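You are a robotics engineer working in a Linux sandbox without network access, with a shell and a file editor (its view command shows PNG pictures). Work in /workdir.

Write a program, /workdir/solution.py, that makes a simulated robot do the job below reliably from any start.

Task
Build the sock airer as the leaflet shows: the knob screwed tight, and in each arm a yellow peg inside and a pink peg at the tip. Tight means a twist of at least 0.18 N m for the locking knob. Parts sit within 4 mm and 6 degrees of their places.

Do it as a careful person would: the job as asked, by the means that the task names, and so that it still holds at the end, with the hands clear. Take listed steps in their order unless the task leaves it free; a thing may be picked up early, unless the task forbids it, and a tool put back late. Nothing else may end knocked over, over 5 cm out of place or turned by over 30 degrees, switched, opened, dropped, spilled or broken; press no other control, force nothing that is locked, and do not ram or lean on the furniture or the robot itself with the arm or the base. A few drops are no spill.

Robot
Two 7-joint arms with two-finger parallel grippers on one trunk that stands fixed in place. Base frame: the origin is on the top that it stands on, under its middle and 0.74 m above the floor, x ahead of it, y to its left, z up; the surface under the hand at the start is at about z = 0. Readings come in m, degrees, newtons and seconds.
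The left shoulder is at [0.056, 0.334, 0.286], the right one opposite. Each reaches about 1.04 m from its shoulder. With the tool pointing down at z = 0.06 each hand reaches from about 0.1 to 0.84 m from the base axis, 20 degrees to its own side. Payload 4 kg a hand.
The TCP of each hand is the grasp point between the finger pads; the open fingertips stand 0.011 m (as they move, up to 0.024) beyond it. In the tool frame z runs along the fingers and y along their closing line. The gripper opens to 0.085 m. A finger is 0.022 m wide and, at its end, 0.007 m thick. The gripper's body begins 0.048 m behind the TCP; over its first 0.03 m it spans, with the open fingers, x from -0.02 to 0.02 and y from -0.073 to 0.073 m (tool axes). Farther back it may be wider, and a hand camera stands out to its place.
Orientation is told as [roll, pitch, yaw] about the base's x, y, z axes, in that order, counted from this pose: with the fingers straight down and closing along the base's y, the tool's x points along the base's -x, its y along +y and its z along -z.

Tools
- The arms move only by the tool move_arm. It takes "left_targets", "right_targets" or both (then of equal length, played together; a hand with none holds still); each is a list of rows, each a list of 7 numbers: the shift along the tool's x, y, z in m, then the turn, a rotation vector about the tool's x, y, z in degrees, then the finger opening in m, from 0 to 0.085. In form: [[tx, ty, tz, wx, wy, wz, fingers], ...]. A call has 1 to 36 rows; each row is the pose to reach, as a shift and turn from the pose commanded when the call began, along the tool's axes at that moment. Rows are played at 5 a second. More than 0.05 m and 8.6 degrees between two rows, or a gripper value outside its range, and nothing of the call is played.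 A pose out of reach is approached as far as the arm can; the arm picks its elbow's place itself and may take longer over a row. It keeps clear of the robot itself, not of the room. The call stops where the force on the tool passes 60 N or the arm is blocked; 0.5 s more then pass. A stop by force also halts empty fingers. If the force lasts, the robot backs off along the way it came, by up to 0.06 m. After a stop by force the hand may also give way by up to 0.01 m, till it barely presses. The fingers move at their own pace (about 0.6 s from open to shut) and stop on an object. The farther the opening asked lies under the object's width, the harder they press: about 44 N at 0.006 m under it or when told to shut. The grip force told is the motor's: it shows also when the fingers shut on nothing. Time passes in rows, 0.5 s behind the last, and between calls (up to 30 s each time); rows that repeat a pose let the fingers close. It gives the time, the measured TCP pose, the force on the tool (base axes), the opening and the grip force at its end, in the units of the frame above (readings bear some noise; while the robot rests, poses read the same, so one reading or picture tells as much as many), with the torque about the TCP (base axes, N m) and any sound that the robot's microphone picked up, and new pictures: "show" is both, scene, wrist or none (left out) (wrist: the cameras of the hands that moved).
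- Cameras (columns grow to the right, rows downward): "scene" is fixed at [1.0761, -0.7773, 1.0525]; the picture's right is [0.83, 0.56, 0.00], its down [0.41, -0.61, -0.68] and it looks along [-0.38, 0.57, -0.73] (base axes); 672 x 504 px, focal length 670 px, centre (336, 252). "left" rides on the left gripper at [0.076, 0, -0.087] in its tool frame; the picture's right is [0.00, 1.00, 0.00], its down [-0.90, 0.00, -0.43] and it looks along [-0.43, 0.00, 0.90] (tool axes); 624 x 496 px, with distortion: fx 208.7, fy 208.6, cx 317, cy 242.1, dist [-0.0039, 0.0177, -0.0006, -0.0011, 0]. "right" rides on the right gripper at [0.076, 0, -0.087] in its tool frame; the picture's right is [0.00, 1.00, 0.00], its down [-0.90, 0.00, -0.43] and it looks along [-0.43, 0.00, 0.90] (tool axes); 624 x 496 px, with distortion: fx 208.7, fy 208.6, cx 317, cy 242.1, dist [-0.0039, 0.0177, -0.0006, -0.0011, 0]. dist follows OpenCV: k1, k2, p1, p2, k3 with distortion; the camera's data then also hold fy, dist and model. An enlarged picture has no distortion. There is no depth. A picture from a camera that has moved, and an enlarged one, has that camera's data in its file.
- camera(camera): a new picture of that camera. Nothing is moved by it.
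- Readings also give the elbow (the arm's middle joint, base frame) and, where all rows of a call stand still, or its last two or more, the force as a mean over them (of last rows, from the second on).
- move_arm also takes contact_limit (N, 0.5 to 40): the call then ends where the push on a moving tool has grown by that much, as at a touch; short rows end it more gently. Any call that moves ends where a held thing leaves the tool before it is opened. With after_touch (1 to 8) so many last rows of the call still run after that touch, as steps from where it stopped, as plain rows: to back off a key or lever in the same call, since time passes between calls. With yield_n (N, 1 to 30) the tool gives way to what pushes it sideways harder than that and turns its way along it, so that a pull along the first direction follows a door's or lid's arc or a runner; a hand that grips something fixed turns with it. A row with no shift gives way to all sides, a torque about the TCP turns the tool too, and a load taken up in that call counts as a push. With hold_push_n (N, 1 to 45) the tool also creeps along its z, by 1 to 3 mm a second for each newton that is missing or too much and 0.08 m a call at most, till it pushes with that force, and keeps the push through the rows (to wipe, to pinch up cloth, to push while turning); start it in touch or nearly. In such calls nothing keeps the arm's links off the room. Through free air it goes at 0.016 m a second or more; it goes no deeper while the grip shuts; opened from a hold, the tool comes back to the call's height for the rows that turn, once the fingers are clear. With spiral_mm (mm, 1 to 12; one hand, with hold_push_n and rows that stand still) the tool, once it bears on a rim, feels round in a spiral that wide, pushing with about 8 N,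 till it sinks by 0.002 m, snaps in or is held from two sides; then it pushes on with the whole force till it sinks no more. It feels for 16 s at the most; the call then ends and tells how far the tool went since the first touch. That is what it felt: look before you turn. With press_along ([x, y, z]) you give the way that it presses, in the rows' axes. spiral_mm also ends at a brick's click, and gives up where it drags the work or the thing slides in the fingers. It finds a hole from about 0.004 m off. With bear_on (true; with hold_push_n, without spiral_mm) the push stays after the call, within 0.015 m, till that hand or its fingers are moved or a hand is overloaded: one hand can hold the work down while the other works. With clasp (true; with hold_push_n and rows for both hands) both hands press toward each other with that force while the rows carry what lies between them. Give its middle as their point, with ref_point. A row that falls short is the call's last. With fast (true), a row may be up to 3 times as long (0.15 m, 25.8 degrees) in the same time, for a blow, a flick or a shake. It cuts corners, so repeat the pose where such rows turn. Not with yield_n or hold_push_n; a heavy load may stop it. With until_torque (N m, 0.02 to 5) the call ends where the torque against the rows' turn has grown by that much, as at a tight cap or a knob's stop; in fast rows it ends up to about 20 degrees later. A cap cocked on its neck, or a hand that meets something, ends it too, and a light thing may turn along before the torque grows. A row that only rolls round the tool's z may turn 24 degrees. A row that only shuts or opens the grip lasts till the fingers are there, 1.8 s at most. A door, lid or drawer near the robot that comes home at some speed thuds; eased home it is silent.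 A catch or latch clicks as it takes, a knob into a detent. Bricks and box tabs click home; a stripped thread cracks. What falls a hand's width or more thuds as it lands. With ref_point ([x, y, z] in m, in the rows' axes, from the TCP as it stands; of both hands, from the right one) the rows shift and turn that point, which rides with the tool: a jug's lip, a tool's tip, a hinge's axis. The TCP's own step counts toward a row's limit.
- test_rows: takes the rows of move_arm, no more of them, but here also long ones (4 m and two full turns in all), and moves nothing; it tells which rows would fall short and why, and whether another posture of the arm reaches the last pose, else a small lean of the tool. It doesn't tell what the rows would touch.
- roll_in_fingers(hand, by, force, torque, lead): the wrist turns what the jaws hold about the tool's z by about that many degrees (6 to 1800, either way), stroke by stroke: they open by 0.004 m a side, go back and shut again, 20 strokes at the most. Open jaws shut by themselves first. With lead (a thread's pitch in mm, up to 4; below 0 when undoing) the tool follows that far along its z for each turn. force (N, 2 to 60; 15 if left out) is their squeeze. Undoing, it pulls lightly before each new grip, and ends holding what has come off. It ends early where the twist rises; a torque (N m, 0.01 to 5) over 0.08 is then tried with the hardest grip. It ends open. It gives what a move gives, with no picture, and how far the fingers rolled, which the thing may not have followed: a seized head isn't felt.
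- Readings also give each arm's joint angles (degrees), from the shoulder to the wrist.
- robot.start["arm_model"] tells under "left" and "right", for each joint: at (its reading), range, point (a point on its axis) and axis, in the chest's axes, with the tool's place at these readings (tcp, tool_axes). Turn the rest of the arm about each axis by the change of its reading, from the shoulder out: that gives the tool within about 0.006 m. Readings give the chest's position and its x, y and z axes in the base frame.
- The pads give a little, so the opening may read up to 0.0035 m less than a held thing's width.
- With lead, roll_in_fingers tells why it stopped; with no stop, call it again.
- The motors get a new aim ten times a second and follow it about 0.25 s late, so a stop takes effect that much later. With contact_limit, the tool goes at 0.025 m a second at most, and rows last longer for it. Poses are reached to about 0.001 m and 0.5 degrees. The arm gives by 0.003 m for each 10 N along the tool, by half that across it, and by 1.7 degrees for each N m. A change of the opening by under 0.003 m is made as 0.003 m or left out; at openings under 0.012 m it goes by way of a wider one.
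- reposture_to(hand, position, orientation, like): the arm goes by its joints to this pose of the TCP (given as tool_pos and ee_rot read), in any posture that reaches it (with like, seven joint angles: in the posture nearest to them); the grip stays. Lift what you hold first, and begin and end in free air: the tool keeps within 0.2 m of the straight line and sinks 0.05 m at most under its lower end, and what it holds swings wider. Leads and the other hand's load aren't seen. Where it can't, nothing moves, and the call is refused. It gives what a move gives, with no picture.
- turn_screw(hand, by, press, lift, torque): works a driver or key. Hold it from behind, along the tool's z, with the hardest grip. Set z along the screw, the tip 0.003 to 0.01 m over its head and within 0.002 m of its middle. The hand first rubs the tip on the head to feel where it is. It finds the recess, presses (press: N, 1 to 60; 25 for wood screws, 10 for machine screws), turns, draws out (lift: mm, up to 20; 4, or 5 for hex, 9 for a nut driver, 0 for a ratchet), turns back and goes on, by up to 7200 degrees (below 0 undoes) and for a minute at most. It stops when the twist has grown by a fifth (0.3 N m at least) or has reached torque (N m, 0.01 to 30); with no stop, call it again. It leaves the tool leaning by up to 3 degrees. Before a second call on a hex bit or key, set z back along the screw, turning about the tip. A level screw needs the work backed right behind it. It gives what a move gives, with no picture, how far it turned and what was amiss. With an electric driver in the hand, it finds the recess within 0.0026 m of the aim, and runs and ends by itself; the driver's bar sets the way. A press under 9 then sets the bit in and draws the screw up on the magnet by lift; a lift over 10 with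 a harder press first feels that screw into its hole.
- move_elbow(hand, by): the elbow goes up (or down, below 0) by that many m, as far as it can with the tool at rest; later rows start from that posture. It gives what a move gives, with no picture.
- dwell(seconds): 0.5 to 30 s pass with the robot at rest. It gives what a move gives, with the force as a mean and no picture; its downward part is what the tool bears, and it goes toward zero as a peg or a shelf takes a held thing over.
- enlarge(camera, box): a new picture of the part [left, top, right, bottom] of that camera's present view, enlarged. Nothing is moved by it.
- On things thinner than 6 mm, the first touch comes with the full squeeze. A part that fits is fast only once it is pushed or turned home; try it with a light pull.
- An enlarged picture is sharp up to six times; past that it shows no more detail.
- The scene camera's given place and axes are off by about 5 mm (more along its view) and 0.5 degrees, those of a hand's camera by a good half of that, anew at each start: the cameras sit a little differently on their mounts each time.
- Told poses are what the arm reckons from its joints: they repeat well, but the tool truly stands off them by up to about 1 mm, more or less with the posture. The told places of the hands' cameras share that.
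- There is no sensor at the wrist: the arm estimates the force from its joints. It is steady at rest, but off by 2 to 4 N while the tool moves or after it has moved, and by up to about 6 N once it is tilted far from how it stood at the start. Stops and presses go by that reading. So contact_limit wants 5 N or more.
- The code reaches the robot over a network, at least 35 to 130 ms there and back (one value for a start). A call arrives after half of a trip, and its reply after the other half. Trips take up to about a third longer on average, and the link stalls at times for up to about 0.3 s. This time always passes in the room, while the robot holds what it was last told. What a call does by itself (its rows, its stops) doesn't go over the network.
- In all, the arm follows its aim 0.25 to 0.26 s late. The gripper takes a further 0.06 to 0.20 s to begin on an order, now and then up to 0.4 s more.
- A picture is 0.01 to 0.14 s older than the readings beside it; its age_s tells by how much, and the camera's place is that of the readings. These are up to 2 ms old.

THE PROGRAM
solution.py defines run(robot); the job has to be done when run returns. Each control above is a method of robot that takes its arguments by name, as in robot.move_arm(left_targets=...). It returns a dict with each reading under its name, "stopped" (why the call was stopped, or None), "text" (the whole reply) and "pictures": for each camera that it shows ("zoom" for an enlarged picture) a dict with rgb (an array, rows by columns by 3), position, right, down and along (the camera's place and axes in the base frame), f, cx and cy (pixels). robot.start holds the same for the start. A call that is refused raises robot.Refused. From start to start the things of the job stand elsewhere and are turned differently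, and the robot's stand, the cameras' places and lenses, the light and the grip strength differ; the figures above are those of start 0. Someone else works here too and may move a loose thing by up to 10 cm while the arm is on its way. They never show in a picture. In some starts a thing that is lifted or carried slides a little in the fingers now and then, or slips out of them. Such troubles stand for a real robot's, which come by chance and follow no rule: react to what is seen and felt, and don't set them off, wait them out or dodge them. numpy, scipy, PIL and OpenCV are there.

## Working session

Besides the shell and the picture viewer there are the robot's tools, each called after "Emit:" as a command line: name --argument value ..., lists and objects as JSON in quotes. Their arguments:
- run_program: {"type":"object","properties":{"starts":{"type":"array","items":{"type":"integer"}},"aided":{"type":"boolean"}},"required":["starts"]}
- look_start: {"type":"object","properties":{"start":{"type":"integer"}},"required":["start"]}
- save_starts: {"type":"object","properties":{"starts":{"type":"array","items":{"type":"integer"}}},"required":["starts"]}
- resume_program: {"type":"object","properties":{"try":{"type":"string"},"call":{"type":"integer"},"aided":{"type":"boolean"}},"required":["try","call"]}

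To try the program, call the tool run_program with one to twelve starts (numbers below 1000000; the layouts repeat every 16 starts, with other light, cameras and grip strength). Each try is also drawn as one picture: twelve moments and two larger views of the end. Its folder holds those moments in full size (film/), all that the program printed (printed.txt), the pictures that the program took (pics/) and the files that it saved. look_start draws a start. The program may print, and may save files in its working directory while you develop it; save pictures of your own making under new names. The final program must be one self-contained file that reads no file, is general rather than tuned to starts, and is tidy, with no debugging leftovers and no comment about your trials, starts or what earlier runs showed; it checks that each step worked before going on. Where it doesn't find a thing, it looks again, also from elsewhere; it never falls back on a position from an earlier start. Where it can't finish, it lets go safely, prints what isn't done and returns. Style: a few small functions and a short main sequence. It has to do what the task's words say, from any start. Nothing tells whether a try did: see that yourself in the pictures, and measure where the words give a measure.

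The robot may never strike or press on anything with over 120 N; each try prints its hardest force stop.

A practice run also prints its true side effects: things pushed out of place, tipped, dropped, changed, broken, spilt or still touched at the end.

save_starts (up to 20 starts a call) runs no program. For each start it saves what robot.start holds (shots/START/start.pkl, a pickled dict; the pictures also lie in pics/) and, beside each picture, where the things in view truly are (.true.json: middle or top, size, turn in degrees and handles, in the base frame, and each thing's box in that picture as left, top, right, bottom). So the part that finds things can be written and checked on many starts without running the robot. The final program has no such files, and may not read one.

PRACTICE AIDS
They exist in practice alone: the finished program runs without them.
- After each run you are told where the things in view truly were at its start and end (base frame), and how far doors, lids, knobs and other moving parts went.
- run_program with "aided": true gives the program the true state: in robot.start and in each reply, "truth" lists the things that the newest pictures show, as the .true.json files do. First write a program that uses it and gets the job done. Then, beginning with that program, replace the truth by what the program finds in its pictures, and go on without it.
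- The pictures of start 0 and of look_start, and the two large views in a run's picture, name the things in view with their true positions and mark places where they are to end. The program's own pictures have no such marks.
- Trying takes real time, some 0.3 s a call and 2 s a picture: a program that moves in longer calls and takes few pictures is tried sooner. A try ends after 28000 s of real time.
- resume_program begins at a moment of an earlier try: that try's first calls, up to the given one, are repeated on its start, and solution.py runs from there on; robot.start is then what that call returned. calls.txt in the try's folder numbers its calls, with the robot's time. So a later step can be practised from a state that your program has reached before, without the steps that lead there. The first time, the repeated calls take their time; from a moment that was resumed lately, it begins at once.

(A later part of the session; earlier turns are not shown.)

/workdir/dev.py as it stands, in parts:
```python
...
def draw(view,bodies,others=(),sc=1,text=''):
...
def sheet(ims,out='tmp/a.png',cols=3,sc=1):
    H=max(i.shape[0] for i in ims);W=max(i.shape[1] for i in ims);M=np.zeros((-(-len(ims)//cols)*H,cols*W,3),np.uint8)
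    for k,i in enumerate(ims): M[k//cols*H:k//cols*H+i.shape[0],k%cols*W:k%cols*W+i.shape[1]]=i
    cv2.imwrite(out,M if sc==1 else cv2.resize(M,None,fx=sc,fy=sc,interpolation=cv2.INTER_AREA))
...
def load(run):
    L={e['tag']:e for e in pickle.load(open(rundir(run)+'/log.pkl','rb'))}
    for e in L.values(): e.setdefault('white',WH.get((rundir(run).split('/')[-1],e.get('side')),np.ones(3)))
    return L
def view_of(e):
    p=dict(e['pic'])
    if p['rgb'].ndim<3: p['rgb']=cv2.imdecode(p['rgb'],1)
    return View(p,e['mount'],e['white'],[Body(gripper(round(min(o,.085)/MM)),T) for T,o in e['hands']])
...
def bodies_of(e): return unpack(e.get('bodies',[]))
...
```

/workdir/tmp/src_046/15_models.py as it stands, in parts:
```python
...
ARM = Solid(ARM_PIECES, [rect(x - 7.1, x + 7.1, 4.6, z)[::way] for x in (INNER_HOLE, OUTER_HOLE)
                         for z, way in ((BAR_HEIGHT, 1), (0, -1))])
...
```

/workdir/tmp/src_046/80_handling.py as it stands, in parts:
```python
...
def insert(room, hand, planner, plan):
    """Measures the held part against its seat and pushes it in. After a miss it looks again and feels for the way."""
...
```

Emit:
run_program --starts '[160,162,163,165,167,171,172,174]' --aided true

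```text
start 160: the program ran to its end; ended at 1320 s after 774 calls; force stops 0; side effects: none; picture: runs/048_start160/film.png
truly, at the start (base frame, m): airer stand middle [0.565, -0.019, 0.077], turned -172.0 degrees; airer hub middle [0.445, 0.195, 0.017], turned 90.0 degrees; airer arm middle [0.621, -0.416, 0.017], turned 169.0 degrees; yellow sock peg middle [0.613, 0.097, 0.024], turned 153.0 degrees; pink sock peg middle [0.615, 0.223, 0.029], turned 90.0 degrees; airer arm middle [0.591, -0.337, 0.023], turned 96.0 degrees; yellow sock peg middle [0.615, 0.267, 0.029], turned 90.0 degrees; pink sock peg middle [0.615, 0.311, 0.029], turned 90.0 degrees; airer arm middle [0.545, -0.345, 0.023], turned 96.0 degrees; yellow sock peg middle [0.57, 0.223, 0.029], turned 90.0 degrees; pink sock peg middle [0.541, 0.118, 0.024], turned -131.0 degrees; airer arm middle [0.5, -0.371, 0.023], turned 87.0 degrees; yellow sock peg middle [0.57, 0.311, 0.029], turned 90.0 degrees; pink sock peg middle [0.57, 0.267, 0.029], turned 90.0 degrees; airer arm middle [0.454, -0.354, 0.023], turned 96.0 degrees; yellow sock peg middle [0.525, 0.179, 0.029], turned 90.0 degrees
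truly, at the end (base frame, m): airer stand middle [0.565, -0.019, 0.077], turned -172.0 degrees; airer hub middle [0.566, -0.019, 0.118], turned 7.0 degrees; airer arm middle [0.538, -0.087, 0.123], turned -113.0 degrees; yellow sock peg middle [0.613, 0.097, 0.024], turned 153.0 degrees; pink sock peg middle [0.615, 0.223, 0.029], turned 90.0 degrees; airer arm middle [0.594, 0.049, 0.123], turned 67.0 degrees; yellow sock peg middle [0.615, 0.267, 0.029], turned 90.0 degrees; pink sock peg middle [0.615, 0.311, 0.029], turned 90.0 degrees; airer arm middle [0.493, -0.028, 0.123], turned -173.0 degrees; yellow sock peg middle [0.57, 0.223, 0.029], turned 90.0 degrees; pink sock peg middle [0.541, 0.118, 0.024], turned -131.0 degrees; airer arm middle [0.521, 0.039, 0.123], turned 127.0 degrees; yellow sock peg middle [0.57, 0.311, 0.029], turned 90.0 degrees; pink sock peg middle [0.57, 0.267, 0.029], turned 90.0 degrees; airer arm middle [0.639, -0.01, 0.123], turned 7.0 degrees; yellow sock peg middle [0.525, 0.179, 0.029], turned 90.0 degrees
219:DROP | 222:dropped. | 354:DROP | 356:dropped. | 521:DROP | 524:dropped. | 784:DROP | 786:dropped. | 998:DROP | 1000:dropped. real 2830s

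start 162: the program ran to its end; ended at 1181 s after 766 calls; force stops 0; side effects: none; picture: runs/048_start162/film.png
truly, at the start (base frame, m): airer stand middle [0.582, -0.103, 0.077], turned -117.0 degrees; airer hub middle [0.445, 0.145, 0.017], turned 90.0 degrees; airer arm middle [0.656, -0.304, 0.02], turned -107.0 degrees; yellow sock peg middle [0.615, 0.129, 0.029], turned 90.0 degrees; pink sock peg middle [0.615, 0.173, 0.029], turned 90.0 degrees; airer arm middle [0.615, -0.44, 0.02], turned 82.0 degrees; yellow sock peg middle [0.615, 0.217, 0.029], turned 90.0 degrees; pink sock peg middle [0.575, 0.373, 0.024], turned 160.0 degrees; airer arm middle [0.553, -0.385, 0.023], turned 90.0 degrees; yellow sock peg middle [0.57, 0.173, 0.029], turned 90.0 degrees; pink sock peg middle [0.57, 0.129, 0.029], turned 90.0 degrees; airer arm middle [0.507, -0.385, 0.023], turned 90.0 degrees; yellow sock peg middle [0.57, 0.261, 0.029], turned 90.0 degrees; pink sock peg middle [0.57, 0.217, 0.029], turned 90.0 degrees; airer arm middle [0.461, -0.385, 0.023], turned 90.0 degrees; yellow sock peg middle [0.525, 0.129, 0.029], turned 90.0 degrees
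truly, at the end (base frame, m): airer stand middle [0.582, -0.103, 0.077], turned -117.0 degrees; airer hub middle [0.582, -0.104, 0.118], turned 63.0 degrees; airer arm middle [0.655, -0.099, 0.123], turned 3.0 degrees; yellow sock peg middle [0.615, 0.129, 0.029], turned 90.0 degrees; pink sock peg middle [0.615, 0.173, 0.029], turned 90.0 degrees; airer arm middle [0.549, -0.169, 0.123], turned -117.0 degrees; yellow sock peg middle [0.615, 0.217, 0.029], turned 90.0 degrees; pink sock peg middle [0.575, 0.373, 0.024], turned 160.0 degrees; airer arm middle [0.622, -0.165, 0.123], turned -57.0 degrees; yellow sock peg middle [0.57, 0.173, 0.029], turned 90.0 degrees; pink sock peg middle [0.57, 0.129, 0.029], turned 90.0 degrees; airer arm middle [0.615, -0.038, 0.123], turned 63.0 degrees; yellow sock peg middle [0.57, 0.261, 0.029], turned 90.0 degrees; pink sock peg middle [0.57, 0.217, 0.029], turned 90.0 degrees; airer arm middle [0.509, -0.108, 0.123], turned -177.0 degrees; yellow sock peg middle [0.525, 0.129, 0.029], turned 90.0 degrees
126:part slipped out of fingers. | 283:DROP | 286:dropped. | 441:DROP | 444:dropped. | 597:DROP | 599:dropped. | 802:DROP | 804:dropped. | 938:DROP | 941:dropped. real 2378s

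start 163: the program ran to its end; ended at 1563 s after 929 calls; force stops 0; side effects: none; picture: runs/048_start163/film.png
truly, at the start (base frame, m): airer stand middle [0.544, -0.061, 0.077], turned -42.0 degrees; airer hub middle [0.445, 0.195, 0.017], turned 90.0 degrees; airer arm middle [0.636, -0.382, 0.015], turned -93.0 degrees; yellow sock peg middle [0.615, 0.179, 0.029], turned 90.0 degrees; pink sock peg middle [0.615, 0.223, 0.029], turned 90.0 degrees; airer arm middle [0.583, -0.32, 0.023], turned 92.0 degrees; yellow sock peg middle [0.615, 0.267, 0.029], turned 90.0 degrees; pink sock peg middle [0.615, 0.311, 0.029], turned 90.0 degrees; airer arm middle [0.537, -0.322, 0.023], turned 92.0 degrees; yellow sock peg middle [0.57, 0.223, 0.029], turned 90.0 degrees; pink sock peg middle [0.578, 0.1, 0.024], turned -88.0 degrees; airer arm middle [0.491, -0.324, 0.023], turned 92.0 degrees; yellow sock peg middle [0.57, 0.311, 0.029], turned 90.0 degrees; pink sock peg middle [0.57, 0.267, 0.029], turned 90.0 degrees; airer arm middle [0.445, -0.326, 0.023], turned 92.0 degrees; yellow sock peg middle [0.53, 0.095, 0.024], turned -159.0 degrees
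truly, at the end (base frame, m): airer stand middle [0.529, -0.062, 0.077], turned -35.0 degrees; airer hub middle [0.529, -0.062, 0.118], turned 85.0 degrees; airer arm middle [0.59, -0.104, 0.123], turned -35.0 degrees; yellow sock peg middle [0.615, 0.179, 0.029], turned 90.0 degrees; pink sock peg middle [0.615, 0.223, 0.029], turned 90.0 degrees; airer arm middle [0.535, 0.011, 0.123], turned 85.0 degrees; yellow sock peg middle [0.615, 0.267, 0.029], turned 90.0 degrees; pink sock peg middle [0.615, 0.311, 0.029], turned 90.0 degrees; airer arm middle [0.524, -0.135, 0.123], turned -95.0 degrees; yellow sock peg middle [0.57, 0.223, 0.029], turned 90.0 degrees; pink sock peg middle [0.578, 0.1, 0.024], turned -88.0 degrees; airer arm middle [0.469, -0.02, 0.123], turned 145.0 degrees; yellow sock peg middle [0.57, 0.311, 0.029], turned 90.0 degrees; pink sock peg middle [0.57, 0.267, 0.029], turned 90.0 degrees; airer arm middle [0.595, -0.03, 0.123], turned 25.0 degrees; yellow sock peg middle [0.53, 0.095, 0.024], turned -159.0 degrees
210:DROP | 213:dropped. | 338:DROP | 341:dropped. | 419:fingers did not get part. | 620:DROP | 622:dropped. | 869:DROP | 872:dropped. | 1040:arm is not where it was. | 1368:DROP | 1371:dropped. real 3256s

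start 165: the program ran to its end; ended at 1060 s after 690 calls; force stops 0; side effects: none; picture: runs/048_start165/film.png
truly, at the start (base frame, m): airer stand middle [0.473, -0.14, 0.077], turned -24.0 degrees; airer hub middle [0.445, 0.145, 0.017], turned 90.0 degrees; airer arm middle [0.629, -0.398, 0.023], turned 84.0 degrees; yellow sock peg middle [0.615, 0.129, 0.029], turned 90.0 degrees; pink sock peg middle [0.615, 0.173, 0.029], turned 90.0 degrees; airer arm middle [0.583, -0.393, 0.023], turned 84.0 degrees; yellow sock peg middle [0.615, 0.217, 0.029], turned 90.0 degrees; pink sock peg middle [0.61, 0.322, 0.024], turned 33.0 degrees; airer arm middle [0.537, -0.387, 0.023], turned 84.0 degrees; yellow sock peg middle [0.57, 0.173, 0.029], turned 90.0 degrees; pink sock peg middle [0.57, 0.129, 0.029], turned 90.0 degrees; airer arm middle [0.482, -0.443, 0.02], turned 96.0 degrees; yellow sock peg middle [0.57, 0.261, 0.029], turned 90.0 degrees; pink sock peg middle [0.57, 0.217, 0.029], turned 90.0 degrees; airer arm middle [0.446, -0.377, 0.023], turned 84.0 degrees; yellow sock peg middle [0.53, 0.093, 0.028], turned 169.0 degrees
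truly, at the end (base frame, m): airer stand middle [0.473, -0.14, 0.077], turned -24.0 degrees; airer hub middle [0.474, -0.14, 0.118], turned 36.0 degrees; airer arm middle [0.482, -0.213, 0.123], turned -84.0 degrees; yellow sock peg middle [0.615, 0.129, 0.029], turned 90.0 degrees; pink sock peg middle [0.615, 0.173, 0.029], turned 90.0 degrees; airer arm middle [0.541, -0.17, 0.123], turned -24.0 degrees; yellow sock peg middle [0.615, 0.217, 0.029], turned 90.0 degrees; pink sock peg middle [0.61, 0.322, 0.024], turned 33.0 degrees; airer arm middle [0.466, -0.067, 0.123], turned 96.0 degrees; yellow sock peg middle [0.57, 0.173, 0.029], turned 90.0 degrees; pink sock peg middle [0.57, 0.129, 0.029], turned 90.0 degrees; airer arm middle [0.415, -0.184, 0.123], turned -144.0 degrees; yellow sock peg middle [0.57, 0.261, 0.029], turned 90.0 degrees; pink sock peg middle [0.57, 0.217, 0.029], turned 90.0 degrees; airer arm middle [0.406, -0.111, 0.123], turned 156.0 degrees; yellow sock peg middle [0.53, 0.093, 0.028], turned 169.0 degrees
202:DROP | 204:dropped. | 325:DROP | 328:dropped. | 442:DROP | 446:dropped. | 596:DROP | 599:dropped. | 751:DROP | 753:dropped. real 2122s

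start 167: the program ran to its end; ended at 1318 s after 748 calls; force stops 0; side effects: none; picture: runs/048_start167/film.png
truly, at the start (base frame, m): airer stand middle [0.403, -0.011, 0.077], turned -164.0 degrees; airer hub middle [0.212, 0.134, 0.017], turned 135.0 degrees; airer arm middle [0.732, -0.113, 0.023], turned 143.0 degrees; yellow sock peg middle [0.344, 0.243, 0.029], turned 135.0 degrees; pink sock peg middle [0.313, 0.274, 0.029], turned 135.0 degrees; airer arm middle [0.705, -0.15, 0.023], turned 143.0 degrees; yellow sock peg middle [0.281, 0.305, 0.029], turned 135.0 degrees; pink sock peg middle [0.25, 0.337, 0.029], turned 135.0 degrees; airer arm middle [0.677, -0.186, 0.023], turned 143.0 degrees; yellow sock peg middle [0.281, 0.243, 0.029], turned 135.0 degrees; pink sock peg middle [0.317, 0.165, 0.028], turned 153.0 degrees; airer arm middle [0.57, -0.175, 0.017], turned -128.0 degrees; yellow sock peg middle [0.205, 0.346, 0.028], turned -156.0 degrees; pink sock peg middle [0.25, 0.274, 0.029], turned 135.0 degrees; airer arm middle [0.622, -0.26, 0.023], turned 143.0 degrees; yellow sock peg middle [0.308, 0.119, 0.024], turned -47.0 degrees
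truly, at the end (base frame, m): airer stand middle [0.403, -0.011, 0.077], turned -164.0 degrees; airer hub middle [0.404, -0.011, 0.118], turned 76.0 degrees; airer arm middle [0.422, 0.06, 0.123], turned 76.0 degrees; yellow sock peg middle [0.344, 0.243, 0.029], turned 135.0 degrees; pink sock peg middle [0.313, 0.274, 0.029], turned 135.0 degrees; airer arm middle [0.333, -0.032, 0.123], turned -164.0 degrees; yellow sock peg middle [0.281, 0.305, 0.029], turned 135.0 degrees; pink sock peg middle [0.25, 0.337, 0.029], turned 135.0 degrees; airer arm middle [0.474, 0.009, 0.123], turned 16.0 degrees; yellow sock peg middle [0.281, 0.243, 0.029], turned 135.0 degrees; pink sock peg middle [0.317, 0.165, 0.028], turned 153.0 degrees; airer arm middle [0.351, 0.04, 0.123], turned 136.0 degrees; yellow sock peg middle [0.205, 0.346, 0.028], turned -156.0 degrees; pink sock peg middle [0.25, 0.274, 0.029], turned 135.0 degrees; airer arm middle [0.386, -0.083, 0.123], turned -104.0 degrees; yellow sock peg middle [0.253, 0.132, 0.009], turned -117.0 degrees
216:DROP | 219:dropped. | 382:DROP | 385:dropped. | 612:DROP | 614:dropped. | 780:DROP | 782:dropped. | 1132:DROP | 1135:dropped. real 2649s

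start 171: the program ran to its end; ended at 1476 s after 883 calls; force stops 0; side effects: none; picture: runs/048_start171/film.png
truly, at the start (base frame, m): airer stand middle [0.52, -0.084, 0.077], turned -84.0 degrees; airer hub middle [0.445, 0.145, 0.017], turned 90.0 degrees; airer arm middle [0.628, -0.403, 0.023], turned 96.0 degrees; yellow sock peg middle [0.615, 0.129, 0.029], turned 90.0 degrees; pink sock peg middle [0.615, 0.173, 0.029], turned 90.0 degrees; airer arm middle [0.557, -0.312, 0.008], turned -19.0 degrees; yellow sock peg middle [0.615, 0.217, 0.029], turned 90.0 degrees; pink sock peg middle [0.615, 0.261, 0.029], turned 90.0 degrees; airer arm middle [0.542, -0.442, 0.023], turned -70.0 degrees; yellow sock peg middle [0.57, 0.173, 0.029], turned 90.0 degrees; pink sock peg middle [0.57, 0.129, 0.029], turned 90.0 degrees; airer arm middle [0.49, -0.418, 0.023], turned 96.0 degrees; yellow sock peg middle [0.57, 0.261, 0.029], turned 90.0 degrees; pink sock peg middle [0.57, 0.217, 0.029], turned 90.0 degrees; airer arm middle [0.445, -0.422, 0.023], turned 96.0 degrees; yellow sock peg middle [0.489, 0.026, 0.005], turned 176.0 degrees
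truly, at the end (base frame, m): airer stand middle [0.52, -0.084, 0.077], turned -84.0 degrees; airer hub middle [0.52, -0.084, 0.118], turned -24.0 degrees; airer arm middle [0.46, -0.126, 0.123], turned -144.0 degrees; yellow sock peg middle [0.615, 0.129, 0.029], turned 90.0 degrees; pink sock peg middle [0.615, 0.173, 0.029], turned 90.0 degrees; airer arm middle [0.513, -0.011, 0.123], turned 96.0 degrees; yellow sock peg middle [0.615, 0.217, 0.029], turned 90.0 degrees; pink sock peg middle [0.615, 0.261, 0.029], turned 90.0 degrees; airer arm middle [0.453, -0.053, 0.123], turned 156.0 degrees; yellow sock peg middle [0.57, 0.173, 0.029], turned 90.0 degrees; pink sock peg middle [0.57, 0.129, 0.029], turned 90.0 degrees; airer arm middle [0.528, -0.157, 0.123], turned -84.0 degrees; yellow sock peg middle [0.57, 0.261, 0.029], turned 90.0 degrees; pink sock peg middle [0.57, 0.217, 0.029], turned 90.0 degrees; airer arm middle [0.58, -0.041, 0.123], turned 36.0 degrees; yellow sock peg middle [0.491, 0.023, 0.005], turned 175.0 degrees
208:DROP | 211:dropped. | 356:part slipped out of fingers. | 566:DROP | 570:dropped. | 690:DROP | 692:dropped. | 908:DROP | 910:dropped. | 1049:DROP | 1051:dropped. | 1222:part slipped out of fingers. real 3132s

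start 172: the program ran to its end; ended at 1308 s after 831 calls; force stops 0; side effects: none; picture: runs/048_start172/film.png
truly, at the start (base frame, m): airer stand middle [0.505, -0.126, 0.077], turned 137.0 degrees; airer hub middle [0.452, 0.119, 0.017], turned -126.0 degrees; airer arm middle [0.636, -0.363, 0.023], turned 99.0 degrees; yellow sock peg middle [0.615, 0.129, 0.029], turned 90.0 degrees; pink sock peg middle [0.615, 0.173, 0.029], turned 90.0 degrees; airer arm middle [0.591, -0.37, 0.023], turned 99.0 degrees; yellow sock peg middle [0.615, 0.217, 0.029], turned 90.0 degrees; pink sock peg middle [0.607, 0.372, 0.024], turned -70.0 degrees; airer arm middle [0.546, -0.377, 0.023], turned 99.0 degrees; yellow sock peg middle [0.57, 0.173, 0.029], turned 90.0 degrees; pink sock peg middle [0.57, 0.129, 0.029], turned 90.0 degrees; airer arm middle [0.502, -0.254, 0.01], turned 4.0 degrees; yellow sock peg middle [0.556, 0.369, 0.024], turned -77.0 degrees; pink sock peg middle [0.57, 0.217, 0.029], turned 90.0 degrees; airer arm middle [0.455, -0.392, 0.023], turned 99.0 degrees; yellow sock peg middle [0.523, 0.096, 0.028], turned 121.0 degrees
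truly, at the end (base frame, m): airer stand middle [0.505, -0.126, 0.077], turned 137.0 degrees; airer hub middle [0.505, -0.126, 0.118], turned -163.0 degrees; airer arm middle [0.575, -0.105, 0.123], turned 17.0 degrees; yellow sock peg middle [0.615, 0.129, 0.029], turned 90.0 degrees; pink sock peg middle [0.615, 0.173, 0.029], turned 90.0 degrees; airer arm middle [0.435, -0.146, 0.123], turned -163.0 degrees; yellow sock peg middle [0.615, 0.217, 0.029], turned 90.0 degrees; pink sock peg middle [0.607, 0.372, 0.024], turned -70.0 degrees; airer arm middle [0.522, -0.054, 0.123], turned 77.0 degrees; yellow sock peg middle [0.57, 0.173, 0.029], turned 90.0 degrees; pink sock peg middle [0.57, 0.129, 0.029], turned 90.0 degrees; airer arm middle [0.488, -0.197, 0.123], turned -103.0 degrees; yellow sock peg middle [0.556, 0.369, 0.024], turned -77.0 degrees; pink sock peg middle [0.57, 0.217, 0.029], turned 90.0 degrees; airer arm middle [0.451, -0.076, 0.123], turned 137.0 degrees; yellow sock peg middle [0.523, 0.096, 0.028], turned 121.0 degrees
198:DROP | 200:dropped. | 320:arm and its seat are not seen as they should be. | 323:DROP | 326:dropped. | 472:DROP | 474:dropped. | 670:DROP | 674:dropped. | 787:DROP | 789:dropped. | 1051:arm is not seen in its seat. | 1092:arm is not seen in its seat. real 2700s

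start 174: the program ran to its end; ended at 7318 s after 3051 calls; force stops 0; side effects: airer arm4 on the floor; picture: runs/048_start174/film.png
truly, at the start (base frame, m): airer stand middle [0.478, 0.037, 0.077], turned 107.0 degrees; airer hub middle [0.156, 0.4, 0.013], turned -153.0 degrees; airer arm middle [0.751, -0.132, 0.023], turned 133.0 degrees; yellow sock peg middle [0.373, 0.187, 0.024], turned 80.0 degrees; pink sock peg middle [0.312, 0.274, 0.029], turned 135.0 degrees; airer arm middle [0.718, -0.164, 0.023], turned 133.0 degrees; yellow sock peg middle [0.281, 0.306, 0.029], turned 135.0 degrees; pink sock peg middle [0.25, 0.337, 0.029], turned 135.0 degrees; airer arm middle [0.684, -0.195, 0.023], turned 133.0 degrees; yellow sock peg middle [0.281, 0.243, 0.029], turned 135.0 degrees; pink sock peg middle [0.334, 0.15, 0.024], turned 119.0 degrees; airer arm middle [0.65, -0.226, 0.023], turned 133.0 degrees; yellow sock peg middle [0.218, 0.305, 0.029], turned 135.0 degrees; pink sock peg middle [0.25, 0.274, 0.029], turned 135.0 degrees; airer arm middle [0.617, -0.258, 0.023], turned 133.0 degrees; yellow sock peg middle [0.27, 0.143, 0.028], turned 101.0 degrees
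truly, at the end (base frame, m): airer stand middle [0.478, 0.037, 0.077], turned 107.0 degrees; airer hub middle [0.478, 0.037, 0.119], turned 167.0 degrees; airer arm middle [0.457, 0.108, 0.124], turned 107.0 degrees; yellow sock peg middle [0.373, 0.187, 0.024], turned 80.0 degrees; pink sock peg middle [0.312, 0.274, 0.029], turned 135.0 degrees; airer arm middle [0.5, -0.033, 0.124], turned -73.0 degrees; yellow sock peg middle [0.281, 0.306, 0.029], turned 135.0 degrees; pink sock peg middle [0.25, 0.337, 0.029], turned 135.0 degrees; airer arm middle [0.55, 0.021, 0.121], turned -13.0 degrees; yellow sock peg middle [0.281, 0.243, 0.029], turned 135.0 degrees; pink sock peg middle [0.334, 0.15, 0.024], turned 119.0 degrees; airer arm middle [0.528, 0.091, 0.122], turned 47.0 degrees; yellow sock peg middle [0.218, 0.305, 0.029], turned 135.0 degrees; pink sock peg middle [0.25, 0.274, 0.029], turned 135.0 degrees; airer arm middle [0.607, 0.161, -0.73], turned 3.0 degrees; yellow sock peg middle [0.27, 0.143, 0.028], turned 101.0 degrees
182:arm and its seat are not seen as they should be. | 188:DROP | 190:dropped. | 430:DROP | 433:dropped. | 690:DROP | 693:dropped. | 1085:there is no room to grip arm. | 1222:there is no room to grip arm. | 1378:there is no room to grip arm. | 1589:there is no room to grip arm. | 2138:no arm is in sight. | 2651:no arm is in sight. | 2816:there is no room to grip arm. | 3431:no arm is in sight. | 4045:no arm is in sight. | 4358:arm is not where it was. | 4453:there is no room to grip arm. | 5037:no arm is in sight. | 5265:there is no room to grip arm. | 5761:arm is not where it was. | 6185:there is no room to grip arm. | 6395:there is no room to grip arm. | 6807:there is no room to grip arm. | 7292:there is no room to grip arm.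 real 13732s
```

```bash
cd /workdir && grep -n -E "!!" runs/048_start174/trace.txt | cut -c1-150 | head -16; grep -n -E "idn .* arm .*score=0\.[6-9]" runs/048_start174/trace.txt | cut -c1-170 | sed -n '22,60p'; grep -n -E "!! DROP" runs/048_start167/trace.txt
```

```text
144: 182.4/ 334 !! Looking again: the arm and its seat are not seen as they should be.
147: 187.9/ 343 !! DROP arm [ 424. -542.  328.]
150: 190.3/ 367 !! Looking again: dropped.
300: 430.4/ 967 !! DROP arm [512.  79. 193.]
303: 432.8/ 970 !! Looking again: dropped.
460: 690.1/1618 !! DROP arm [391.  88. 192.]
463: 692.7/1620 !! Looking again: dropped.
750:1084.8/2678 !! Looking again: there is no room to grip the arm.
820:1221.5/2919 !! Looking again: there is no room to grip the arm.
903:1378.3/3225 !! Looking again: there is no room to grip the arm.
1005:1588.9/3590 !! Looking again: there is no room to grip the arm.
1216:2138.2/4573 !! Looking again: no arm is in sight.
1412:2651.4/5442 !! Looking again: no arm is in sight.
1497:2815.9/5768 !! Looking again: there is no room to grip the arm.
1709:3430.9/6846 !! Looking again: no arm is in sight.
1921:4045.1/7910 !! Looking again: no arm is in sight.
553: 873.2/2108  idn v252 measure_loose<pick_up arm p=[ 786.7 -169.2   29.3] yaw=132.9 tilt=0.6 score=0.97 seen=329 cov=1.00 d=[ 0.6  0.3  0.  -0.4 -0.8 -0.2] 0.5s
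606: 907.2/2168  idn v258 measure_loose<pick_up arm p=[353.6  78.2  10.8] yaw=45.8 tilt=179.6 score=0.93 seen=432 cov=1.00 d=[-0.  -1.5 -0.8 -2.  -3.4  0. ] 0.2s
737:1084.8/2590  idn v311 explore<survey arm p=[293.8 173.4  15.5] yaw=44.7 tilt=166.0 score=0.72 seen=149 cov=1.00  2.8s
809:1221.5/2877  idn v363 explore<survey arm p=[168.  279.   37.5] yaw=-45.1 tilt=89.3 score=0.77 seen=181 cov=1.00  3.2s
891:1378.3/3165  idn v425 explore<survey arm p=[238.6 364.4  28.9] yaw=-130.5 tilt=151.0 score=0.62 seen=196 cov=1.00  2.1s
993:1588.9/3531  idn v501 explore<survey arm p=[243.6 360.5  30.3] yaw=-44.7 tilt=89.0 score=0.97 seen=162 cov=1.00  2.3s
1394:2615.2/5350  idn v826 explore<survey arm p=[245.2 362.4  29.9] yaw=-133.4 tilt=4.5 score=0.60 seen=173 cov=1.00  2.8s
1484:2815.9/5692  idn v894 explore<survey arm p=[369.6 249.8  21. ] yaw=-135.0 tilt=90.9 score=0.98 seen=146 cov=1.00  3.3s
1618:3138.6/6264  idn v998 explore<survey arm p=[230.9 226.6  22.2] yaw=133.7 tilt=95.5 score=0.62 seen=232 cov=1.00  3.1s
2024:4310.6/8370  idn v1329 explore<survey arm p=[315.9 288.6   5.2] yaw=135.3 tilt=89.8 score=0.71 seen=235 cov=1.00  3.1s
2099:4452.8/8612  idn v1379 explore<survey arm p=[142.4 279.6  14.1] yaw=44.6 tilt=58.1 score=0.78 seen=156 cov=1.00  2.8s
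2424:5264.8/10091  idn v1643 explore<survey arm p=[244.2 360.   30.6] yaw=-44.8 tilt=89.5 score=0.95 seen=161 cov=1.00  2.7s
2601:5718.4/10919  idn v1785 explore<survey arm p=[ 582.2 -323.5   17.9] yaw=42.1 tilt=58.7 score=0.67 seen=231 cov=1.00  3.0s
2796:6184.9/11790  idn v1940 explore<survey arm p=[339.2 220.1  24.2] yaw=-135.4 tilt=106.2 score=0.78 seen=206 cov=1.00  2.6s
2891:6395.4/12132  idn v2011 explore<survey arm p=[292.2 324.7  15. ] yaw=-44.5 tilt=172.0 score=0.79 seen=153 cov=1.00  1.9s
3056:6806.7/12819  idn v2143 explore<survey arm p=[ 530.  -269.    20.4] yaw=41.1 tilt=122.5 score=0.60 seen=237 cov=1.00  2.7s
3065:6806.7/12873  idn v2152 explore<survey arm p=[ 501.8 -233.7    5. ] yaw=-46.8 tilt=89.2 score=0.70 seen=213 cov=1.00  4.2s
3257:7292.1/13677  idn v2306 explore<survey arm p=[291.  163.4  29.5] yaw=131.7 tilt=85.7 score=0.97 seen=156 cov=1.00  1.9s
173: 216.2/ 372 !! DROP arm [ 490. -118.  201.]
306: 382.5/ 728 !! DROP arm [445.  17. 201.]
469: 611.7/1163 !! DROP arm [350.  71. 194.]
580: 780.0/1553 !! DROP arm [335.  32. 205.]
859:1132.0/2299 !! DROP arm [349.  49. 226.]
```

View /workdir/runs/048_start174/film.png

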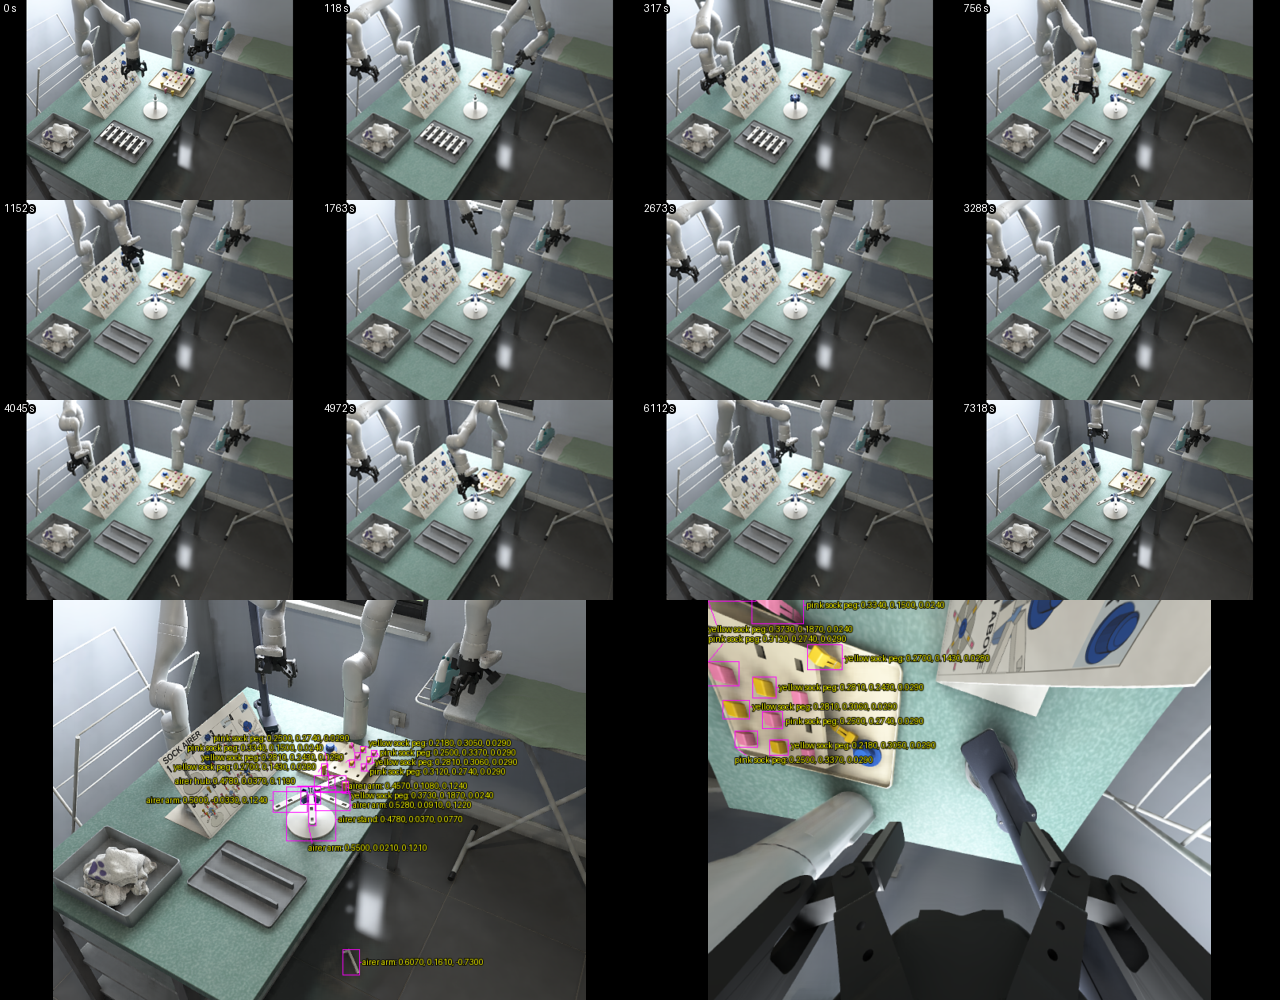

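```bash
cd /workdir && sed -n '122,144p' runs/048_start174/trace.txt | grep -v TENON | cut -c1-175; n=$(grep -n "not seen as they" runs/048_start172/trace.txt | head -1 | cut -d: -f1); echo; sed -n "$((n-24)),${n}p" runs/048_start172/trace.txt | grep -v TENON | cut -c1-175; echo; for s in 160 162 163 165 167 171 172; do grep -E "idn .*explore.* arm .*score=0\.[6-9]" runs/048_start$s/trace.txt | awk -v s=$s '{for(i=1;i<=NF;i++) if($i ~ /^seen=/){split($i,a,"="); if(a[2]<270) print s, $0}}' | cut -c1-150; done
```

```text
 170.8/ 305 >> insert  right  
 175.4/ 314    c103 r 15 travel<go p=[526.2  18.7 221.7] F=[0.6 0.2 0. ] op=19.1 [34. 41. -6. 62.  4. 77.  7.] 
 175.4/ 315  fit v45 held_fit<measure_held ARM p=[494.1 -14.2 197.9] yaw=45.5 tilt=0.8 score=0.32 seen=279 cov=1.00 d=[ 0.3  1.3 -0.5  0.4 -0.7 -1.1] 0.4s
 175.4/ 317  fit v45 held_fit<measure_held ARM p=[488.7 -22.8 205.2] yaw=47.0 tilt=0.2 score=0.39 seen=304 cov=1.00 d=[-5.1 -7.2  6.8 -0.1  0.2  0.5] 1.3s
 177.9/ 321    c105 r 6 travel<go p=[475.1 137.2 222.6] F=[0.3 0.4 0.8] op=19.1 [46. 48. -6. 48.  5. 84. -4.] 
 177.9/ 322  fit v46 held_fit<measure_held ARM p=[443.4 104.7 200. ] yaw=45.9 tilt=0.7 score=0.29 seen=277 cov=1.00 d=[ 0.6  1.8  0.7  0.6 -0.5 -0.7] 0.4s
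 177.9/ 323  fit v46 held_fit<measure_held ARM p=[454.4 116.9 165.8] yaw=45.3 tilt=59.5 score=0.37 seen=181 cov=1.00 d=[ 11.7  14.  -33.5  43.6 -40.6  -0.6] 0.5s
 180.1/ 326    c107 r 5 travel<go p=[405.6  85.  222.9] F=[-0.4 -0.3 -0.5] op=19.1  
 180.1/ 327  fit v47 held_fit<measure_held ARM p=[371.5  47.2 203. ] yaw=47.2 tilt=0.6 score=0.30 seen=306 cov=1.00 d=[-1.5 -3.8  3.6 -0.5  0.6  1. ] 0.3s
 180.1/ 329  fit v47 held_fit<measure_held ARM p=[393.5  69.9 164.5] yaw=46.9 tilt=65.2 score=0.34 seen=209 cov=1.00 d=[ 20.5  18.9 -35.   47.2 -44.7   0.7] 1.5s
 182.4/ 332    c109 r 5 travel<go p=[438.5 172.  222.2] F=[0.9 0.1 0.3] op=19.1  
 182.4/ 334  fit v48 held_fit<measure_held ARM p=[403.6 135.4 201.8] yaw=46.5 tilt=0.1 score=0.28 seen=289 cov=1.00 d=[-2.5 -2.3  2.9 -0.   0.  -0.2] 0.2s
 182.4/ 334  fit v48 held_fit<measure_held ARM p=[399.8 129.9 205.1] yaw=47.2 tilt=1.7 score=0.40 seen=285 cov=1.00 d=[-6.3 -7.8  6.1 -1.2  1.1  0.6] 0.7s
 182.4/ 334 !! Looking again: the arm and its seat are not seen as they should be.

 310.4/ 625  fit v92 held_fit<measure_held ARM p=[ 596.3 -395.5  176.3] yaw=102.4 tilt=73.4 score=0.47 seen=216 cov=1.00 d=[ -2.8  23.3  47.1 -72.7  -9.9  -0.4] 1.2s
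 310.4/ 625 >> insert  right  
 314.4/ 632    c202 r 12 travel<go p=[549.4 -41.8 222. ] F=[-1.4  1.3  0.3] op=18.7 [  29.   39.   -2.   66.    1.   76. -134.] 
 314.4/ 633  fit v93 held_fit<measure_held ARM p=[540.  -86.6 198.8] yaw=77.7 tilt=1.0 score=0.34 seen=292 cov=1.00 d=[ 0.9  0.3  0.2 -1.1  0.4  0.5] 0.3s
 314.4/ 634  fit v93 held_fit<measure_held ARM p=[544.9 -65.9 242.7] yaw=82.8 tilt=72.9 score=0.46 seen=217 cov=1.00 d=[  5.8  21.   44.2 -71.   17.4   1.3] 1.3s
 316.3/ 637    c204 r 3 travel<go p=[528.5 -28.3 222.5] F=[-1.  -0.5  1. ] op=18.7  
 316.3/ 638  fit v94 held_fit<measure_held ARM p=[518.2 -74.3 198.8] yaw=77.5 tilt=0.6 score=0.33 seen=283 cov=1.00 d=[ 0.4 -0.9 -0.3  0.4  0.1  0.7] 0.1s
 316.3/ 638  fit v94 held_fit<measure_held ARM p=[528.3 -39.1 249.3] yaw=-167.5 tilt=90.2 score=0.38 seen=286 cov=1.00 d=[ 10.6  34.3  50.2 -87.8  21.1   0.2] 0.4s
 318.1/ 641    c206 r 3 travel<go p=[504.4 -32.  222.4] F=[-0.5  0.9  1. ] op=18.7  
 318.1/ 642  fit v95 held_fit<measure_held ARM p=[494.4 -78.2 199.2] yaw=77.8 tilt=0.4 score=0.32 seen=281 cov=1.00 d=[ 0.4 -0.8 -0.1 -0.1  0.1  0.7] 0.3s
 318.1/ 642  fit v95 held_fit<measure_held ARM p=[499.4 -54.9 246.4] yaw=76.6 tilt=73.6 score=0.47 seen=221 cov=1.00 d=[  5.4  22.5  47.1 -71.6  15.6   0.3] 0.5s
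 320.4/ 646    c208 r 5 travel<go p=[ 558.1 -117.9  222.9] F=[-1.4  1.2  0.4] op=18.7  
 320.4/ 647  fit v96 held_fit<measure_held ARM p=[ 548.2 -163.9  199.1] yaw=77.6 tilt=1.2 score=0.31 seen=286 cov=1.00 d=[ 0.7 -0.9 -0.5  1.2 -0.1  0.7] 0.2s
 320.4/ 647  fit v96 held_fit<measure_held ARM p=[ 552.6 -143.7  246.1] yaw=80.9 tilt=73.6 score=0.47 seen=222 cov=1.00 d=[  5.1  19.4  46.5 -71.7  16.8   1.5] 0.4s
 320.4/ 647 !! Looking again: the arm and its seat are not seen as they should be.

171  601.8/1354  idn v173 explore<survey arm p=[ 539.2 -434.8   13.3] yaw=8.0 tilt=82.5 score=0.85 seen=210 cov=1.00  9.0s
172  504.5/1159  idn v160 explore<survey arm p=[ 392.3 -353.4   25.1] yaw=9.6 tilt=85.6 score=0.60 seen=228 cov=1.00  9.3s
```

```bash
cd /workdir && cat > tmp/t68.py <<'EOF'
import sys; sys.path.insert(0,"/workdir")
from dev import *
ims=[]
for run,tags in (('048_start174',('v43','v44','v45','v46')),('048_start172',('v91','v92','v93','v94'))):
    L=load(run)
    for t in tags:
        e=L[t]; v=view_of(e); B=[b for b in bodies_of(e) if b.solid is ARM]
        ims.append(draw(v,B[:1],text=t+' '+e['why'][:14]))
    del L
sheet(ims,cols=4,sc=0.55)
EOF
python3 tmp/t68.py; sed -n '104,121p' runs/048_start174/trace.txt | grep -v TENON | cut -c1-170
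```

```text
 149.8/ 280 >> pick_up  arm
 149.8/ 280   plan pickup {'cost': 0.974, 'part': array([ 618., -325.,   29.]), 'hand': 'right', 'grasp': ((1, 0, 1), 19), 'opening': 33, 'onward': True} 0.6s
 154.8/ 284    c92 l 14 travel<park p=[424.  539.7 357.6] F=[-0.3 -2.2  0.5] op=76.0 [-28.  15.   4.  80.  -1.  86.   1.] 
 161.2/ 289    c93 r 25 travel<go p=[ 586.3 -289.9  112.5] F=[ 0.5 -0.1 -0.3] op=32.8 [ -9.  43. -23.  84.  18.  57. 114.] 
 161.2/ 290   truth airer arm [0.617, -0.258, 0.023] 133.0 0 [0.007, 0.038]
 161.2/ 290  fit v43 measure_loose<pick_up ARM p=[ 617.9 -325.4   28.9] yaw=133.1 tilt=0.2 score=0.79 seen=328 cov=1.00 d=[-0.2 -0.3 -0.   0.1 -0.   0.3] 0.0s
 161.2/ 290  idn v43 measure_loose<pick_up arm p=[ 617.8 -325.8   28.6] yaw=132.8 tilt=0.5 score=0.96 seen=328 cov=1.00 d=[-0.4 -0.7 -0.3 -0.2  0.2  0. ] 0.2s
 161.2/ 290   plan pickup {'cost': 0.053, 'part': array([ 618., -326.,   29.]), 'hand': 'right', 'grasp': ((1, 0, 1), 19), 'opening': 33, 'onward': True} 0.1s
 162.5/ 292    c95 r 1 trim<grip p=[ 585.9 -290.7   76.8] F=[-0.1 -0.5  0.3] op=32.8  
 163.4/ 293    c96 r 1 trim<grip p=[ 586.6 -291.    76.8] F=[ 0.3 -0.6  0. ] op=32.8  
 165.0/ 294    c97 r 1 trim<grip p=[ 585.6 -290.6   77.6] F=[ 0.3 -0.9  0.5] op=32.8  
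 166.6/ 296    c98 r 1 grip<pick_up p=[ 585.9 -291.1   52.2] F=[-0.4  1.1 -0.5] op=32.8  
 167.6/ 297    c99 r 1 fingers<grip p=[ 585.9 -291.2   52.1] F=[-0.5  1.  -0.5] op=19.1  
 169.8/ 300    c100 r 1 pick_up<next_step p=[ 586.3 -291.5   92.6] F=[ 0.5  0.6 -0.4] op=19.1  
 170.8/ 302    c101 r 2 pick_up<next_step p=[ 587.  -291.7  152.2] F=[-0.6  0.1 -0.6] op=19.1  
 170.8/ 303  fit v44 held_fit<measure_held ARM p=[ 620.8 -329.2  131.4] yaw=132.6 tilt=0.9 score=0.32 seen=288 cov=1.00 d=[ 2.2 -2.7  2.9 -0.8 -0.4  0. ] 0.4s
 170.8/ 304  fit v44 held_fit<measure_held ARM p=[ 610.2 -328.4  123.5] yaw=133.0 tilt=28.1 score=0.38 seen=333 cov=1.00 d=[ -8.4  -1.9  -5.  -18.9  20.1   0.6] 1.1s
```

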